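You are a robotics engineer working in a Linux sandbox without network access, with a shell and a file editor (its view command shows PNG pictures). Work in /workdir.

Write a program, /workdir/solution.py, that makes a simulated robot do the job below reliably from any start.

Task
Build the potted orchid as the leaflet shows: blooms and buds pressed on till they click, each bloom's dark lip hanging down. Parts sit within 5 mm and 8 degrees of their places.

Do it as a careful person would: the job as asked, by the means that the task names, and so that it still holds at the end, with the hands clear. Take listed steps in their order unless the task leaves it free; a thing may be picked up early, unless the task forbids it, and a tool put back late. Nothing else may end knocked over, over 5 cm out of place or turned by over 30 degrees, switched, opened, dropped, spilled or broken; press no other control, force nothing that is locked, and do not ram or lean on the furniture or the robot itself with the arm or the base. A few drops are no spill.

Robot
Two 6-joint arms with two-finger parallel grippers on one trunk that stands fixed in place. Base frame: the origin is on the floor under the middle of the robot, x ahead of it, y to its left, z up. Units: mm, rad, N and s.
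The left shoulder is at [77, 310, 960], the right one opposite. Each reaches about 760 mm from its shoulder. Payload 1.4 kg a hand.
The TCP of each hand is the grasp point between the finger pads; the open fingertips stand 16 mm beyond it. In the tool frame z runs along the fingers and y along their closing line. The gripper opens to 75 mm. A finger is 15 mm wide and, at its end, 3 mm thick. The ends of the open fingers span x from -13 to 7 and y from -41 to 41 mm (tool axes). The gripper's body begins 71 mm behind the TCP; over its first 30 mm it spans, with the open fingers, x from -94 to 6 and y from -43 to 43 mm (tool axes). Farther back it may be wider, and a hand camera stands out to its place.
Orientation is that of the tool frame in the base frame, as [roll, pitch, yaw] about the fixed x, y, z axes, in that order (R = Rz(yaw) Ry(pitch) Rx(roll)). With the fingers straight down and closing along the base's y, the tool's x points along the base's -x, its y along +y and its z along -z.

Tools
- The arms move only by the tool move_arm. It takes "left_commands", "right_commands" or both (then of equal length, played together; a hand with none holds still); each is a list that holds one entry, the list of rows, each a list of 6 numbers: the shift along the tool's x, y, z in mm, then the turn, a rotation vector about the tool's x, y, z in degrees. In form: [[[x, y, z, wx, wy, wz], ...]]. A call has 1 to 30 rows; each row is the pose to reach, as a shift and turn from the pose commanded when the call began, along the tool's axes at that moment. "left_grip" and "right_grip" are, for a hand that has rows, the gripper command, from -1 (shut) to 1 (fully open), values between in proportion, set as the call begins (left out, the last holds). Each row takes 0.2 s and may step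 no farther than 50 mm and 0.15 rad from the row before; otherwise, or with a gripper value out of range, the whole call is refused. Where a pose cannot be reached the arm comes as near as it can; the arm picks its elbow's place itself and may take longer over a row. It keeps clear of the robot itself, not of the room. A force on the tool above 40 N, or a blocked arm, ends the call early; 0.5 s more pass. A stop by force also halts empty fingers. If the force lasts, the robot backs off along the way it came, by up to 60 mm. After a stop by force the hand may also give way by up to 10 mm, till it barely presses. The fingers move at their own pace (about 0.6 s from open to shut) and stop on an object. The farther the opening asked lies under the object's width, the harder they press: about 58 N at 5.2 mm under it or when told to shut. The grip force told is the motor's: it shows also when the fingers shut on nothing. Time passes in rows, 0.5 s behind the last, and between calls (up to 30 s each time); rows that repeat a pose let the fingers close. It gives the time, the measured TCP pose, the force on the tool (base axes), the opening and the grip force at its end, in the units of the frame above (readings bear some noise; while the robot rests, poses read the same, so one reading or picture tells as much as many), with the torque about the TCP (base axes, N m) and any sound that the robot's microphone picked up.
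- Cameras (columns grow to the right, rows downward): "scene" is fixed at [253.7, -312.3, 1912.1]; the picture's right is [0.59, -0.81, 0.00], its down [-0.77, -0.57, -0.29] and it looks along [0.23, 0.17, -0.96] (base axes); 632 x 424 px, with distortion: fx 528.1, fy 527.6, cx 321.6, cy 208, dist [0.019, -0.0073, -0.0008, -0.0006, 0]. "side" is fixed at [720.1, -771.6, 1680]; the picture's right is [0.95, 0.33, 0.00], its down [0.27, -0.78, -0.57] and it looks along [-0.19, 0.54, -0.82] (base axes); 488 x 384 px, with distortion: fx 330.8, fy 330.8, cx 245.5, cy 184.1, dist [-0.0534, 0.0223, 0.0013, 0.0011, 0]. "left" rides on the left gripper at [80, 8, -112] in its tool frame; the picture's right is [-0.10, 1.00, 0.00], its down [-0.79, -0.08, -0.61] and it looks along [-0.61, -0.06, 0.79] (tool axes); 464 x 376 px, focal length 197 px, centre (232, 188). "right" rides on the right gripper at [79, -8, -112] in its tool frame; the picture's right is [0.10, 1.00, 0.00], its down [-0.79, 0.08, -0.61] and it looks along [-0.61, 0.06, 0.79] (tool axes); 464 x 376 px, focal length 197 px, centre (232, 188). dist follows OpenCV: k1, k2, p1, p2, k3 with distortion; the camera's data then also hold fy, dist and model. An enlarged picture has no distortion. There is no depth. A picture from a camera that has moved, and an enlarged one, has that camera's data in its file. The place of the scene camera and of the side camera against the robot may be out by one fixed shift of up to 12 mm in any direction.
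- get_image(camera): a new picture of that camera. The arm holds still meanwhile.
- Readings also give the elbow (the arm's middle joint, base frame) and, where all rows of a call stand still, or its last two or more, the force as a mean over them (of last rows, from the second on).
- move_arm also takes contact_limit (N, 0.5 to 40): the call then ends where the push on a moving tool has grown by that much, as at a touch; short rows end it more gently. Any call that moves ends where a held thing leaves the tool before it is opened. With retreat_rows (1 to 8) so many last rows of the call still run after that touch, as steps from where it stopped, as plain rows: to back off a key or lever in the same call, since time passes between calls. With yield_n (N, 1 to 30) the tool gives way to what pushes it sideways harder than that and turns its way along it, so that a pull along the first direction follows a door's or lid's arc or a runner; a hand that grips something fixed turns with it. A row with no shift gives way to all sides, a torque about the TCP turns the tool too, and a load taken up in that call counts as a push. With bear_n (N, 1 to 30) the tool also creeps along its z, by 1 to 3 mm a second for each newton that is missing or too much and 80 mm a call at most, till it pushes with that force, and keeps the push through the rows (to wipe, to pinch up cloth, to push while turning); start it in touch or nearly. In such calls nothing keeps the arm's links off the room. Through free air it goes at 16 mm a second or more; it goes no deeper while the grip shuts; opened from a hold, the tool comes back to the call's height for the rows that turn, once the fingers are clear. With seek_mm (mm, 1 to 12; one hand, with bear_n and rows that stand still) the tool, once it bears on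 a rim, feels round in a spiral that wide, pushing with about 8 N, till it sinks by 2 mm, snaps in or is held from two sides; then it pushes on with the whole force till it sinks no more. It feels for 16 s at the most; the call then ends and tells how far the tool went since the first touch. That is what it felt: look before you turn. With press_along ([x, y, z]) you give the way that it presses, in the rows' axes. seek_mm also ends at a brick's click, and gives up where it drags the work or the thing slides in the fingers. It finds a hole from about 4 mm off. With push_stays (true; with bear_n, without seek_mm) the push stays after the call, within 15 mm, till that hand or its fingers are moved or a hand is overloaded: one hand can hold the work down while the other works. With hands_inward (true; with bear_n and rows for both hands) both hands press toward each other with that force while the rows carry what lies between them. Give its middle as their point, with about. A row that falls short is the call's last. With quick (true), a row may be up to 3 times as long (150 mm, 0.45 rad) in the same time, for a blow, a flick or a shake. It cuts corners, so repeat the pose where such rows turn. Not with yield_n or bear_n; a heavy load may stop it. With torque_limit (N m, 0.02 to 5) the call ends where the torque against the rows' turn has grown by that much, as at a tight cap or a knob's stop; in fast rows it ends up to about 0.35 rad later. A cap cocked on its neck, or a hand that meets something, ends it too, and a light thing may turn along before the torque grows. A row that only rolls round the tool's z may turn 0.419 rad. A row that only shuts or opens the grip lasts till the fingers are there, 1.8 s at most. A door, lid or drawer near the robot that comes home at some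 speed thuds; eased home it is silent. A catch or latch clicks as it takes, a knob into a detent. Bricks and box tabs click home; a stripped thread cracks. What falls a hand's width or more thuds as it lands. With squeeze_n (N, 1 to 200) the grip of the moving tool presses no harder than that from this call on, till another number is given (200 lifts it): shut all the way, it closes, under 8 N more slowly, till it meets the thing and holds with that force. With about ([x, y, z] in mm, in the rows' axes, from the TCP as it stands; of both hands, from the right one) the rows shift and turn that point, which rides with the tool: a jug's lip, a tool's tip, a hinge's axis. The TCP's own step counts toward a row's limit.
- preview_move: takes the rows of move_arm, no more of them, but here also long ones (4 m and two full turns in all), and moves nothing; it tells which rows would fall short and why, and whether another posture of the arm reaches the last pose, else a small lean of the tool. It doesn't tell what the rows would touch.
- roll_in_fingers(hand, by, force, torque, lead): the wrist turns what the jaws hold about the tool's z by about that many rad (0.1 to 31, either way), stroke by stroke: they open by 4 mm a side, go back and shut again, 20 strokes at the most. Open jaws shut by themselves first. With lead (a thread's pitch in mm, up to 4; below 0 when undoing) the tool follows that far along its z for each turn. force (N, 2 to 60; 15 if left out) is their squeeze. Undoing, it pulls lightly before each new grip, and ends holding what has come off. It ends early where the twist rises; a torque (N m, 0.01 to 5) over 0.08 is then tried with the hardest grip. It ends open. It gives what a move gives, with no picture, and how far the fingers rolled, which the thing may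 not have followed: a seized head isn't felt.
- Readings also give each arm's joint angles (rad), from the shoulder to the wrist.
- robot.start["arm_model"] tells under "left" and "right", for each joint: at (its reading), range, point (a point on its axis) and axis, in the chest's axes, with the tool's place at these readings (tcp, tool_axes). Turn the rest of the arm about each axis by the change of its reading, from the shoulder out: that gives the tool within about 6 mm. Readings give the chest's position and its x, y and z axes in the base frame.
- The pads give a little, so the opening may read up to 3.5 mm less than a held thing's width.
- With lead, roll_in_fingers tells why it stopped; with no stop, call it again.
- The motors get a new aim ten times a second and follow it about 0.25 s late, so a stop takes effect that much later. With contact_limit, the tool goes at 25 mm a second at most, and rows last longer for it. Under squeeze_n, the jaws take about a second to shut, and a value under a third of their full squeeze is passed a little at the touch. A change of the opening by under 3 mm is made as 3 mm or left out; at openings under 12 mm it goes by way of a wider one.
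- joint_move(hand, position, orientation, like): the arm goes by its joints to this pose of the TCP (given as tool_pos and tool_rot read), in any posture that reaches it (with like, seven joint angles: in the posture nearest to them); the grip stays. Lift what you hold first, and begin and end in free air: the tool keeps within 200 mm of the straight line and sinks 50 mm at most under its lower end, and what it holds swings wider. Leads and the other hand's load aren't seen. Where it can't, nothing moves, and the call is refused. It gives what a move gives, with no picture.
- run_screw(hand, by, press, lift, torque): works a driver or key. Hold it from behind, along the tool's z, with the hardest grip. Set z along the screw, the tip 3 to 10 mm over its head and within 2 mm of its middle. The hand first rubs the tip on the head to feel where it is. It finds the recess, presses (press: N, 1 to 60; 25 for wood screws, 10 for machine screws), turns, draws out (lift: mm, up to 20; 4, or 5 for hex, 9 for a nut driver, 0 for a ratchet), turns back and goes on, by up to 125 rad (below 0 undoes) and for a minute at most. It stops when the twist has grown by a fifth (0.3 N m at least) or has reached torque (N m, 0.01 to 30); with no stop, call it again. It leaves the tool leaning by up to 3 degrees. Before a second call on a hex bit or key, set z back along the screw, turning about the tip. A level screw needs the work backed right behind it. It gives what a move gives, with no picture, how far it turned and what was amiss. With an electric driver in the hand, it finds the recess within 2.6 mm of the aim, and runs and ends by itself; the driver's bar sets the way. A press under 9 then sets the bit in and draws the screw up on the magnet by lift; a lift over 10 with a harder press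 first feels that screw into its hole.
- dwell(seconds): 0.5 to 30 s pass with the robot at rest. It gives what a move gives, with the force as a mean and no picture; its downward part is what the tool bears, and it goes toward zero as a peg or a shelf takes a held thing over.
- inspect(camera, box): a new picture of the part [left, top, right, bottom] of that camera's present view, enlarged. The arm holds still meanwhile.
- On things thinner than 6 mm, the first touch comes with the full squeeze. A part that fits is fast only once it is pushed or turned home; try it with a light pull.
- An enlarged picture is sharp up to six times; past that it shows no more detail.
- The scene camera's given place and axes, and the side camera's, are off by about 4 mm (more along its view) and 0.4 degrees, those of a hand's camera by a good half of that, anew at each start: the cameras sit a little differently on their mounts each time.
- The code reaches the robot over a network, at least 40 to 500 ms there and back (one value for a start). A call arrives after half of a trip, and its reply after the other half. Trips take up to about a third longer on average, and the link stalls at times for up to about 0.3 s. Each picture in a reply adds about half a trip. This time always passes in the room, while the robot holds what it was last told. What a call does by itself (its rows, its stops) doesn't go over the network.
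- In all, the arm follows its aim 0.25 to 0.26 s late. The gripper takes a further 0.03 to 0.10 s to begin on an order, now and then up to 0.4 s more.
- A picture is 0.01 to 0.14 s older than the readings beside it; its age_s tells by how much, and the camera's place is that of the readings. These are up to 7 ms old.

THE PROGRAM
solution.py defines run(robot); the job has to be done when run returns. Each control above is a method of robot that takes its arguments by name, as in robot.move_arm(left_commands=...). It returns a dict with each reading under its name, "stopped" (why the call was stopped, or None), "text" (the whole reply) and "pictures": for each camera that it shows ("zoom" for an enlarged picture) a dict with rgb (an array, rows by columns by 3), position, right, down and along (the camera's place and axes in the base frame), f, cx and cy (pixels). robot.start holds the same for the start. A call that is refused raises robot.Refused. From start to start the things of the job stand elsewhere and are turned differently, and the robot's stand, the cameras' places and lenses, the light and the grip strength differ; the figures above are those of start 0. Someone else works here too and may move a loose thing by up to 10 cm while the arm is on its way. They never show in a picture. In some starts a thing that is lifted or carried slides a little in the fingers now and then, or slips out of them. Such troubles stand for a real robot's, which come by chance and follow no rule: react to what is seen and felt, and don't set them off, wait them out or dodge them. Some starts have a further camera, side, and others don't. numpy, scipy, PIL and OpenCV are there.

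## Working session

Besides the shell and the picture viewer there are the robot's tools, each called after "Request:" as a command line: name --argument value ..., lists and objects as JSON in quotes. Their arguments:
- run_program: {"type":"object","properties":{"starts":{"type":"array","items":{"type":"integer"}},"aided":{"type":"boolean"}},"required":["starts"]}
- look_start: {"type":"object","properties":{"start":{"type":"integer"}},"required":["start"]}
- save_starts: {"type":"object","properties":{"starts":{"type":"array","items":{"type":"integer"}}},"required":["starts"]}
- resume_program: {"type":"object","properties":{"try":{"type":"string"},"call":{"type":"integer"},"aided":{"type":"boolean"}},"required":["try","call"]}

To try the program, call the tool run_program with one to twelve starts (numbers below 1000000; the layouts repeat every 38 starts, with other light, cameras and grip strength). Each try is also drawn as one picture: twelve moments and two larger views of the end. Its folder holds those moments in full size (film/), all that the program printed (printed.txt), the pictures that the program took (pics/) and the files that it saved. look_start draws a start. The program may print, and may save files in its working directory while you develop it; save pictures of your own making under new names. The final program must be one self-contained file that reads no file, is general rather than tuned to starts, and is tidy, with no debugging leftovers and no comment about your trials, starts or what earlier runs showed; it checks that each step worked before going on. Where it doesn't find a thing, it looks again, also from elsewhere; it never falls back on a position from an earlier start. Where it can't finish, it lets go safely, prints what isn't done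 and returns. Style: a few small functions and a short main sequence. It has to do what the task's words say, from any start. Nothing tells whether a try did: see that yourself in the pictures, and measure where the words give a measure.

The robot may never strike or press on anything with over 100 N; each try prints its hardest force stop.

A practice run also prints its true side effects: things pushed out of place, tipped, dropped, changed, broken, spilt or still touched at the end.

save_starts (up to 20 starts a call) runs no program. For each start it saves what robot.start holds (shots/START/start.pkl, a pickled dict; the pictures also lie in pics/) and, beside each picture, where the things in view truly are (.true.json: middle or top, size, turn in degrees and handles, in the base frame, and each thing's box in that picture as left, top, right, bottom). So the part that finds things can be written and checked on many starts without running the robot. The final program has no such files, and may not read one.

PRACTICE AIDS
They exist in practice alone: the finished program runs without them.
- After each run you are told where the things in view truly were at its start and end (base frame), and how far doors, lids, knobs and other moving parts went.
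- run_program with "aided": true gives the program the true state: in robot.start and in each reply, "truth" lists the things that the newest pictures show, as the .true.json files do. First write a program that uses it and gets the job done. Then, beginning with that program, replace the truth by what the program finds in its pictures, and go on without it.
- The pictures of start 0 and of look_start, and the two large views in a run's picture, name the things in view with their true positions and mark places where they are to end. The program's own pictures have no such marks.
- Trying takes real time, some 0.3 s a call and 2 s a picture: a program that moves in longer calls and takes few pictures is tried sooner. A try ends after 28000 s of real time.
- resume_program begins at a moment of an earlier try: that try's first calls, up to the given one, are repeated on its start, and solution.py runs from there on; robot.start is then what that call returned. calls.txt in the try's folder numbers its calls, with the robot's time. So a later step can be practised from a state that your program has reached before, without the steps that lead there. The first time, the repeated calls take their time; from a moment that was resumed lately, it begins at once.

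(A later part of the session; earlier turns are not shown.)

```bash
cd /workdir && ls dev dev/src && wc -l dev/src/* && cat dev/build.sh && cat dev/src/debug.py dev/debug.py 2>/dev/null; cat dev/hook.py
```

```text
dev:
004_zoom.json
004_zoom.png
006_zoom.json
006_zoom.png
009_zoom.json
009_zoom.png
012_zoom.json
012_zoom.png
016_zoom.json
016_zoom.png
an1.py
an2.py
an3.py
armerr.py
armerr5.pkl
bloom.pkl
build.sh
common.py
debug.py
devarm.py
e1.py
e2.py
e3.py
e4.py
e5.py
e6.py
e7.py
f1.py
f10.py
f11.py
f12.py
f13.py
f2.py
f3.py
f4.py
f5.py
f6.py
f7.py
f8.py
f9.py
fitbloom.py
fitfinger.py
fitleaf.py
fitpot.py
fitpot2.py
fitspike.py
hook.py
kin0.py
layout0.pkl
layout1.pkl
layout10.pkl
layout2.pkl
layout3.pkl
layout4.pkl
layout6.pkl
layout7.pkl
layout8.pkl
layout9.pkl
mock.py
mont.py
off.py
show.py
spike_short.pkl
spike_tall.pkl
src
t1.py
t2.py
t3.py
t4.py
t5.py
t6.py
tmp.pkl
tr.py
tr2.py
x1.py
x2.py
x3.py
x4.py
x5.py

dev/src:
a_geom.py
b_models.py
c_vision.py
d_find.py
e_arm.py
f_space.py
g_cell.py
h_plan.py
i_look.py
j_hand.py
k_main.py
   141 dev/src/a_geom.py
   179 dev/src/b_models.py
   283 dev/src/c_vision.py
   211 dev/src/d_find.py
   194 dev/src/e_arm.py
   125 dev/src/f_space.py
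   219 dev/src/g_cell.py
   266 dev/src/h_plan.py
   155 dev/src/i_look.py
   310 dev/src/j_hand.py
    73 dev/src/k_main.py
  2156 total
#!/bin/bash
cd /workdir; cat dev/src/*.py > solution.py
if [ -n "$1" ]; then cat dev/debug.py >> solution.py; for f in "$@"; do cat dev/$f.py >> solution.py; done; fi
python -m py_compile solution.py


# ================= dev only
import pickle,time,json,os,traceback
from PIL import Image
np.set_printoptions(precision=2,suppress=True,linewidth=200)
say=print
def print(*a,**k):
    with open('log.txt','a') as f: say(*a,**k,file=f)
class Counted:
    def __init__(s,robot,n=0): s.r=robot; s.n=n; s.start=robot.start; s.Refused=robot.Refused; s.truth=robot.start.get('truth'); s.last=robot.start
    def __getattr__(s,name):
        def f(**k):
            r=getattr(s.r,name)(**k); s.n+=1; s.last=r if 't' in r and name!='inspect' else s.last
            if r.get('truth') and r['pictures']: s.truth=r['truth']
            for line in r['text'].split('\n'):
                if name!='inspect' and not line.startswith(('t:','left_','right_','chest')) and 'joints allow' not in line and line.strip(): print('  [%d] TXT'%s.n,line[:200])
            return r
        return f
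class _P(pickle.Pickler):
    def persistent_id(s,o):
        if isinstance(o,type) and globals().get(o.__name__) is o and not o.__module__.startswith(('scipy','numpy','PIL')): return ('c',o.__name__)
        if isinstance(o,Counted): return ('r',0)
        if isinstance(o,Model):
            for k,m in MODELS.items():
                if m is o: return ('m',k)
        if isinstance(o,Seat): return ('s',SEATS.index(o))
def checkpoint(cell,name,extra=None):
    cell.extra=extra; cell.n=cell.robot.n
    with open(name+'.pkl','wb') as f: _P(f).dump(cell)
    print('CHECKPOINT',name,'call',cell.n,'t',round(cell.robot.last['t']),'cpu',round(time.process_time()),'real',round(time.time()-T00))
T00=time.time()
def restore(path,robot=None):
    r=robot and Counted(robot)
    class U(pickle.Unpickler):
        def persistent_load(s,p): return globals()[p[1]] if p[0]=='c' else r if p[0]=='r' else MODELS[p[1]] if p[0]=='m' else SEATS[p[1]]
    cell=U(open(path,'rb')).load()
    if r: r.n=cell.n
    return cell
def overlay(estimates,j):
    view=estimates[0].views[j]; img=np.clip(view.rgb*150,0,255).astype(np.uint8).copy()
    for e,col in zip(estimates,((255,255,0),(0,255,255),(255,0,0))):
        a,n,c=outline(e.views[j],e.model,e.T,4)
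        for x,y in np.round(e.views[j].project(apply(e.T,a))).astype(int):
            if 0<=x<img.shape[1] and 0<=y<img.shape[0]: img[y,x]=col
    cv2.putText(img,' '.join('%.2f'%e.share for e in estimates),(3,14),0,0.5,(255,255,0),1)
    return img
def save_fit(estimates,name):
    ims=[overlay(estimates,j) for j in range(len(estimates[0].views))]; h=max(i.shape[0] for i in ims)
    Image.fromarray(np.concatenate([np.pad(i,((0,h-i.shape[0]),(0,0),(0,0))) for i in ims],1)).save(name+'.jpg',quality=88)
_refine=refine; NF=[0]; TAG=['fit']
def refine(estimates):
    r=_refine(estimates); NF[0]+=1; name='%s%03d'%(TAG[0],NF[0]); save_fit(r,name)
    print('  fit',name,[round(float(e.share),2) for e in r],'moved',[twist(inv(e.guess)@e.T)*[1,1,1,57,57,57] for e in r]); return r
def rel(A,B): return twist(inv(A)@B)*[1,1,1,57.3,57.3,57.3]
def status(arm,tag=''):
    r=arm.reply; print(tag,'call',arm.robot.n,'t',round(r['t'],1),'miss',arm.T[:3,3]-arm.aim[:3,3],'F',r[arm.side+'_contact_force'],'w',arm.width,r[arm.side+'_grasp_force'])
def snap(cell,arm,point,radius,name):
    v=cell.photo(arm,point,radius); Image.fromarray(np.clip(v.rgb*150,0,255).astype(np.uint8)).save(name+'.jpg',quality=88); return v
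def seat(kind,side,depth):
    if kind=='long leaf': return shift(0,34*side,SOIL-depth)@turn(Z,90*side)
    if kind=='short leaf': return shift(28*side,0,SOIL-depth)@turn(Z,90-90*side)
    return frame(-X,-Y,(0,14 if 'tall' in kind else -14,SOIL-depth))
def choose(cell,thing,goals,away,arms=None,extra=None):
    g=grasps_of(thing.kind); best=(np.inf,)
    for arm in arms or cell.arms:
        sp=cell.space(None,[thing]); c0=grasp_costs(arm,sp,thing.kind,thing.T,LIFT*Z,np.ones(len(g.T),bool))+g.cost
        if extra is not None: c0=c0+extra
        for goal in goals:
            c=c0+grasp_costs(arm,sp,thing.kind,goal,away,np.isfinite(c0)); k=c.argmin()
            print('   choose',arm.side,np.isfinite(c0).sum(),np.isfinite(c).sum(),round(c[k],2),g.width[k],g.T[k][:3,3],g.T[k][:3,2])
            if c[k]<best[0]: best=(c[k],arm,k,goal)
    return best
```

```bash
cd /workdir && cat dev/src/a_geom.py dev/src/b_models.py
```

```text
import contextlib
import copy
import functools

import cv2
import numpy as np
from scipy.interpolate import PchipInterpolator
from scipy.linalg import block_diag
from scipy.optimize import least_squares
from scipy.spatial import ConvexHull, cKDTree
from scipy.spatial.transform import Rotation

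X, Y, Z = np.eye(3)
SIDES = ("left", "right")


# ---------------------------------------------------------------- geometry

def unit(v):
    v = np.asarray(v, float)
    return v / (np.linalg.norm(v, axis=-1, keepdims=True) + 1e-12)


def pose(R=None, p=(0, 0, 0)):
    T = np.eye(4)
    T[:3, 3] = p
    if R is not None:
        T[:3, :3] = R
    return T


def shift(x=0.0, y=0.0, z=0.0):
    return pose(p=(x, y, z))


def turn(axis, degrees):
    return pose(Rotation.from_rotvec(unit(axis) * np.radians(degrees)).as_matrix())


def frame(z, x, p=(0, 0, 0)):
    """The pose at p whose z axis is z and whose x axis is nearest to x."""
    z = unit(z)
    x = unit(np.asarray(x, float) - z * (z @ x))
    return pose(np.c_[x, np.cross(z, x), z], p)


def inv(T):
    return np.linalg.inv(T)


def apply(T, points):
    return np.asarray(points, float) @ np.swapaxes(T[..., :3, :3], -1, -2) + (T[:3, 3] if T.ndim == 2 else T[:, None, :3, 3])


def twist(T):
    """Shift (mm) and rotation vector (rad) of a pose."""
    return np.r_[T[:3, 3], Rotation.from_matrix(T[:3, :3]).as_rotvec()]


def untwist(v):
    return pose(Rotation.from_rotvec(v[3:]).as_matrix(), v[:3])


def gap(A, B):
    """Distance (mm) and angle (degrees) between two poses."""
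    d = twist(inv(A) @ B)
    return np.linalg.norm(d[:3]), np.degrees(np.linalg.norm(d[3:]))


def angle(a, b):
    return np.degrees(np.arccos(np.clip(unit(a) @ unit(b), -1, 1)))


def wrap(a):
    return (a + np.pi) % (2 * np.pi) - np.pi


class Kinematics:
    """One arm: a turntable, three parallel joints and a wrist whose last two axes meet."""

    JOINTS = [0, 1, 3, 4, 5, 6]

    def __init__(self, start, side):
        model, chest = start["arm_model"][side], np.array(start["chest position"])
        self.at = np.array(model["at"])[self.JOINTS]
        self.range = np.array(model["range"])[self.JOINTS]
        self.points = np.array(model["point"])[self.JOINTS] + chest
        self.axes = unit(np.array(model["axis"])[self.JOINTS])
        tool_axes = Rotation.from_matrix(np.array(model["tool_axes"]).T).as_matrix()
        self.tool = pose(tool_axes, np.array(model["tcp"]) + chest)
        p, a = self.points, self.axes
        wrist = p[4] + a[4] * ((p[5] - p[4]) @ a[4])
        self.wrist_in_tool = apply(inv(self.tool), wrist)
        ahead = np.cross(a[1], Z)
        plane = [complex((v - p[0]) @ ahead, v[2]) for v in (p[1], p[2], p[3], wrist)]
        self.shoulder, self.links = plane[0], np.diff(plane)
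        self.base, self.offset = np.eye(4), np.zeros(6)
        self.offset = self.at - self._angles(self.tool[None])[0][0]

    def chain(self, q):
        """For joint angles (n, 6): the tool poses, and each joint's point and axis."""
        q = np.atleast_2d(q)
        T = np.tile(self.base, (len(q), 1, 1))
        points, axes = [], []
        for i in range(6):
            points.append(T[:, :3, :3] @ self.points[i] + T[:, :3, 3])
            axes.append(T[:, :3, :3] @ self.axes[i])
            step = np.tile(np.eye(4), (len(q), 1, 1))
            step[:, :3, :3] = Rotation.from_rotvec(np.outer(q[:, i] - self.at[i], self.axes[i])).as_matrix()
            step[:, :3, 3] = self.points[i] - step[:, :3, :3] @ self.points[i]
            T = T @ step
        return T @ self.tool, np.stack(points, 1), np.stack(axes, 1)

    def forward(self, q):
        return self.chain(q)[0][0]

    def _angles(self, T):
        w = T[:, :3, :3] @ self.wrist_in_tool + T[:, :3, 3]
        flat = (w[:, 0] - self.points[0, 0]) + 1j * (w[:, 1] - self.points[0, 1])
        heading = np.angle(flat)
        ahead = np.c_[np.cos(heading), np.sin(heading), 0 * heading]
        left = np.cross(Z, ahead)
        z = T[:, :3, 2]
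        pitch = np.arctan2(z[:, 2], np.sum(z * ahead, 1))
        lean = np.arcsin(np.clip(np.sum(z * left, 1), -1, 1))
        up = Z * np.cos(pitch)[:, None] - ahead * np.sin(pitch)[:, None]
        roll = np.arctan2(np.sum(T[:, :3, 1] * up, 1), -np.sum(T[:, :3, 0] * up, 1))
        l1, l2, l3 = np.abs(self.links)
        d = np.abs(flat) + 1j * w[:, 2] - l3 * np.exp(1j * pitch) - self.shoulder
        cosine = (np.abs(d) ** 2 - l1 ** 2 - l2 ** 2) / (2 * l1 * l2)
        bend = np.arccos(np.clip(cosine, -1, 1))
        upper = np.angle(d) + np.arctan2(l2 * np.sin(bend), l1 + l2 * np.cos(bend))
        a, hand = self.axes, self.tool[:3, 2]
        q = np.c_[heading * np.sign(a[0, 2]), -upper, bend, wrap(upper - bend - pitch),
                  lean * np.sign(np.cross(a[4], hand) @ a[3]), roll * np.sign(a[5] @ hand)]
        return q + self.offset, np.where(np.abs(cosine) < 1, bend - 0.15, -0.15 - (np.abs(cosine) - 1))

    def inverse(self, T):
        """For tool poses (n, 4, 4): joint angles, and the margin (rad) to the nearest joint stop or to full stretch."""
        q, stretch = self._angles(inv(self.base) @ np.asarray(T).reshape(-1, 4, 4))
        return q, np.minimum(np.minimum(q - self.range[:, 0], self.range[:, 1] - q).min(1), stretch / 3)


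# ---------------------------------------------------------------- the things

TABLE, TABLE_SIZE = 740.0, (680, 1180)

COLOURS = {
    "leaf": lambda r, g, b: (g - np.maximum(r, b)) / (g + 0.05) * 5 - 0.3,
    "stem": lambda r, g, b: np.minimum((g - b) * 6 - 0.3 * (g + 0.05), (g - r) * 5 + 0.7 * (g + 0.05)) / (g + 0.05),
    "soil": lambda r, g, b: np.minimum((g - b) * 4 - 0.4, (g - 0.92 * r) * 16),
    "slot": lambda r, g, b: 1 - (g - b) * 3.5,
    "petal": lambda r, g, b: (np.minimum(r, 1.5 * b) - g - np.maximum(g - b, 0) * 3) / (r + 0.1) * 4 - 0.25,
    "hub": lambda r, g, b: (np.minimum(r, 1.1 * b) - g) / (g + 0.05) * 9 - 0.3,
    "lip": lambda r, g, b: np.minimum(r - 2.6 * g, 3 * (r - 1.3 * b)) / (r + 0.08) * 2.5,
    "lobe": lambda r, g, b: np.minimum(g - 1.9 * b, 3 * (r - g)) / (g + 0.08) * 2.5,
    "column": lambda r, g, b: np.minimum(g - 0.68 * r, b - 0.45 * r) / (r + 0.08) * 5,
    "bud": lambda r, g, b: np.minimum((g - b) * 5 - 0.6 * (g + 0.05), (g - r) * 7 + 0.9 * (g + 0.05)) / (g + 0.05),
    "wood": lambda r, g, b: np.minimum(r - g, g - b) / (r + 0.1) * 16 - 0.4,
    "finger": lambda r, g, b: 2.2 - (r + g + b) * 1.2,
}


class Model:
    """A rigid thing as convex pieces, each of one colour; those of other colours than COLOURS aren't looked for."""

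    def __init__(self, pieces, covers=None):
        self.vertices = np.concatenate([np.asarray(v, float) for v, _ in pieces])
        ends = np.cumsum([len(v) for v, _ in pieces])
        self.pieces = [(np.arange(e - len(v), e), colour) for e, (v, colour) in zip(ends, pieces)]
        self.colours = list(dict.fromkeys(colour for _, colour in pieces if colour in COLOURS))
        self.covers = covers or {}
        self.middle = (self.vertices.min(0) + self.vertices.max(0)) / 2
        self.radius = np.linalg.norm(self.vertices - self.middle, axis=1).max()
        self.skins, self.spacing = {}, 12 if self.radius > 200 else 1.5 if self.radius < 30 else 2.5

    def skin(self, spacing):
        """Points on the surface, about that far apart."""
        if spacing not in self.skins:
            points = []
            for piece, _ in self.pieces:
                corners = self.vertices[piece][ConvexHull(self.vertices[piece], qhull_options="QJ").simplices]
                n = int(np.linalg.norm(corners - np.roll(corners, 1, 1), axis=2).max() / spacing * 1.5) + 1
                shares = np.array([(i, j, n - i - j) for i in range(n + 1) for j in range(n + 1 - i)]) / n
                points.append((shares @ corners).reshape(-1, 3))
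            points = np.concatenate(points)
            self.skins[spacing] = points[np.unique(np.round(points / spacing) @ [1, 1e3, 1e6], return_index=True)[1]]
        return self.skins[spacing]


def box(xs, ys, zs):
    return np.array([(x, y, z) for x in xs for y in ys for z in zs], float)


def ring(centre, axis, radius, n=10):
    T = frame(axis, np.array([0.31, 0.57, 0.76]), centre)
    a = np.arange(n) * 2 * np.pi / n
    return apply(T, np.c_[np.cos(a), np.sin(a), 0 * a] * radius)


def rod(a, b, radius, n=12):
    a, b = np.asarray(a, float), np.asarray(b, float)
    return np.r_[ring(a, b - a, radius, n), ring(b, b - a, radius, n)]


def lathe(heights, radii):
    return np.concatenate([ring((0, 0, z), Z, r, 16) for z, r in zip(heights, radii)])


def slab(length, width, height):
    return Model([(box([-width / 2, width / 2], [-length / 2, length / 2], [0, height]), "wood")])


def pot_model():
    """Origin under the middle; the spikes' slots lie along y."""
    slots = [(0, 34, 8.78, 4.28), (0, 14, 4.79, 6.76), (28, 0, 4.28, 8.78)]
    pieces = [(box([s * x - a, s * x + a], [s * y - b, s * y + b], [SOIL]), "slot") for x, y, a, b in slots for s in (1, -1)]
    walls = [(apply(turn(Z, a), box([46.5, 50.5], [-50.5, 50.5], [0, 79])), "rim") for a in range(0, 360, 90)]
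    return Model([(box([-46, 46], [-46, 46], [SOIL]), "soil")] + pieces + walls, {"soil": ["slot", "rim"]})


def blade(x0, length, heights, widths):
    """Points along a leaf's midrib, the normals there, and the half widths."""
    s = np.array([0, .07, .15, .25, .35, .45, .55, .65, .74, .82, .89, .94, .98, 1])
    rib = np.c_[x0 + length * s, 0 * s, np.polyval(heights, s)]
    return rib, np.cross(unit(np.gradient(rib, s, axis=0)), Y), PchipInterpolator([0, .15, .35, .55, .74, .89, .98, 1], widths)(s)


def leaf_model(rib, normal, half):
    """Origin at the foot of the tang; z up the tang, x toward the blade's tip."""
    pieces = [(np.r_[box([-2.5, 2.5], [-7, 7], [2, 36.5]), box([-1.5, 1.5], [-6, 6], [0])], "leaf")]
    for side in (Y, -Y):
        edge = rib + np.outer(half, side)
        cuts = np.stack([rib + normal, rib - normal, edge + 0.8 * normal, edge], 1)
        pieces += [(np.r_[a, b], "leaf") for a, b in zip(cuts, cuts[1:])]
    return Model(pieces)


def stem_line(foot, length, heading):
    """A spike's stem, from the top of its tang to its tip."""
    a = np.polyval(heading, (np.arange(160) + 0.5) / 160)
    return np.cumsum(np.r_[[[0, foot, 0]], np.c_[np.sin(a), np.cos(a), 0 * a] * length / 160], 0)


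def spike_model(stem, pegs):
    """Origin at the foot of the tang; y up the tang, z along the pegs."""
    pieces = [(np.r_[box([-5, 5], [3, stem[0, 1]], [-3, 3]), box([-3.9, 3.9], [0], [-1.9, 1.9])], "stem")]
    rings = [ring(p, d, 3.05) for p, d in zip(stem[::8], np.gradient(stem, axis=0)[::8])]
    pieces += [(np.r_[a, b], "stem") for a, b in zip(rings, rings[1:])]
    for x, y, root in pegs:
        pieces.append((rod([x, y, -2.8], [x, y, COLLAR], 4.78), "stem"))
        pieces.append((lathe([COLLAR, PEG_TIP - 2, PEG_TIP], [1.95, 1.95, 1.3]) + [x, y, 0], "stem"))
        if root:
            pieces.append((rod(stem[root], [x, y, -0.5], 2.1), "stem"))
    return Model(pieces)


def petal(heading, r0, r1, width, egg, point, z0, z1, bow, cup, roll=0.0, aside=0.0):
    a = np.arange(20) * np.pi / 10
    u = np.r_[(1 - np.cos(a)) / 2, 0.5]
    v = np.r_[np.sin(a) * (1 - egg * np.cos(a) + point * np.cos(a) ** 2), 0]
    height = z0 + (z1 - z0) * u + 4 * bow * u * (1 - u) + cup * v * v + roll * v
    return apply(turn(Z, heading), np.c_[r0 + (r1 - r0) * u, aside + width * v, height])


def bloom_model():
    """Origin at the mouth of the socket; z toward the face, the lip toward -y."""
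    pairs = [(petal(13.99, 1.9, 22.49, 12.22, 0.21, 0, 13.51, 15.83, -2.32, 2.67, 0.18, -0.05), "petal"),
             (petal(-48.18, 0.11, 21.95, 7.52, 0.08, -0.26, 9.98, 13.42, 1.56, -0.9, 0.08, 0.05), "petal"),
             (petal(-41.79, 1.02, 6.99, 2.94, 0.13, 0.08, 14.03, 19.54, 0.18, -0.38, 0.34, 0.39), "lobe")]
    pieces = [(v * [side, 1, 1], colour) for v, colour in pairs for side in (1, -1)]
    pieces += [(petal(90, 0.82, 21.92, 7.45, 0.07, -0.26, 10.41, 14.0, 1.33, -0.81), "petal"),
               (petal(-90, 2.25, 13.91, 5.47, -0.05, -0.07, 14.81, 19.82, 1.49, -1.06), "lip"),
               (lathe([14.05, 14.6, 15.6, 16.7, 17.7, 18.3], [0.57, 1.56, 2.13, 2.13, 1.56, 0.57]) + 0.94 * Y, "column"),
               (lathe([0, 10], [5, 5]), "hub"), (lathe([11.5, 14.5], [21, 21]), None)]
    return Model(pieces, {"petal": ["lip", "lobe", "column"], "lip": ["lobe", "column"], "lobe": ["column"], "hub": ["petal"]})


def bud_model():
    """Origin at the mouth of the socket; z toward the tip."""
    heights = 10.3 + 16.7 * np.array([0, .08, .2, .35, .5, .65, .8, .92, 1])
    return Model([(lathe([0, 11.3], [5, 5]), "bud"), (lathe(heights, [5.19, 5, 7.32, 7.7, 7.55, 7, 5.11, 2.13, 0.1]), "bud")])


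def leaflet_model():
    """An A3 board on a prop. Origin at the middle of its foot; it leans toward +x."""
    return Model([(np.r_[box([0, 200], [-210, 210], [0]), box([150], [-210, 210], [257])], None)])


FINGER = np.array([  # z, x from, x to, inner face, thickness at the edge, thickness at the rib
    (16, -2.27, 4.33, -0.06, 0.01, 0.25), (14.5, -4.79, 6.62, -0.02, 1.63, 2.86), (0, -17.73, 6.36, 0.02, 3.3, 5.61),
    (-12, -28.42, 6.53, 0.76, 3.58, 6.93), (-28, -42.91, 6.66, 0.91, 8.04, 13.38), (-42, -62.45, 6.68, 1.81, 10.33, 18.33),
    (-52, -88.5, 6.87, 2.32, 10.16, 21.45), (-58, -94, 7, 2, 12, 29), (-71, -94, 7, 2, 12, 29)])
PALM = Model([(box([-94, 10], [-52, 52], [-110, -66]), None)])


def gripper_model(width):
    """The fingers at that opening and the body, in the tool frame."""
    pieces = [(PALM.vertices, None)]
    for side in (1, -1):
        cuts = [np.array([(b, y, z), (a, y, z), (a, y + edge, z), (max(a, b - 6), y + rib, z), (b, y + rib, z)])
                for z, a, b, y, edge, rib in FINGER]
        pieces += [((np.r_[a, b] + Y * width / 2) * [1, side, 1], "finger" if b[0, 2] > -45 else None) for a, b in zip(cuts, cuts[1:])]
    return Model(pieces)


SOIL, COLLAR, PEG_TIP = 75.0, 4.2, 13.0
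STEMS = {"tall spike": stem_line(42.98, 277.25, [-1.851, 2.127, -2.308, 0.076]),
         "short spike": stem_line(42.51, 244.48, [1.804, -2.034, 2.244, -0.04])}
PEGS = {"tall spike": [(-38.56, 114.23, 45), (-17.52, 163.92, 62), (-71.62, 157.88, 81), (-68.49, 211.59, 98),
                       (-114.44, 184.11, 115), (-138.1, 233.82, 133), (-177.3, 207.05, 0)],
        "short spike": [(42.12, 109.62, 50), (25.03, 160.72, 70), (77.72, 148.42, 90), (83.5, 201.95, 110),
                        (123.19, 165.83, 130), (160.46, 183.96, 0)]}
BLADES = {"long leaf": blade(-1.89, 116.35, [22.94, -101.31, 79.59, 36.9], [4.52, 11.04, 17.4, 19.87, 18.06, 12.53, 5.49, 1.36]),
          "short leaf": blade(-1.47, 76.44, [25.09, -105.57, 82.04, 35.29], [3.58, 10.09, 15.08, 16.95, 15.32, 10.43, 4.05, 0.2])}
MODELS = {
    "pot": pot_model(), "bloom": bloom_model(), "bud": bud_model(), "leaflet": leaflet_model(),
    **{name: leaf_model(*BLADES[name]) for name in BLADES},
    "rack": slab(249, 72, 17), "board": slab(259, 103, 8), "pad": slab(223, 138, 11),
    **{name: spike_model(STEMS[name], PEGS[name]) for name in STEMS}}
```

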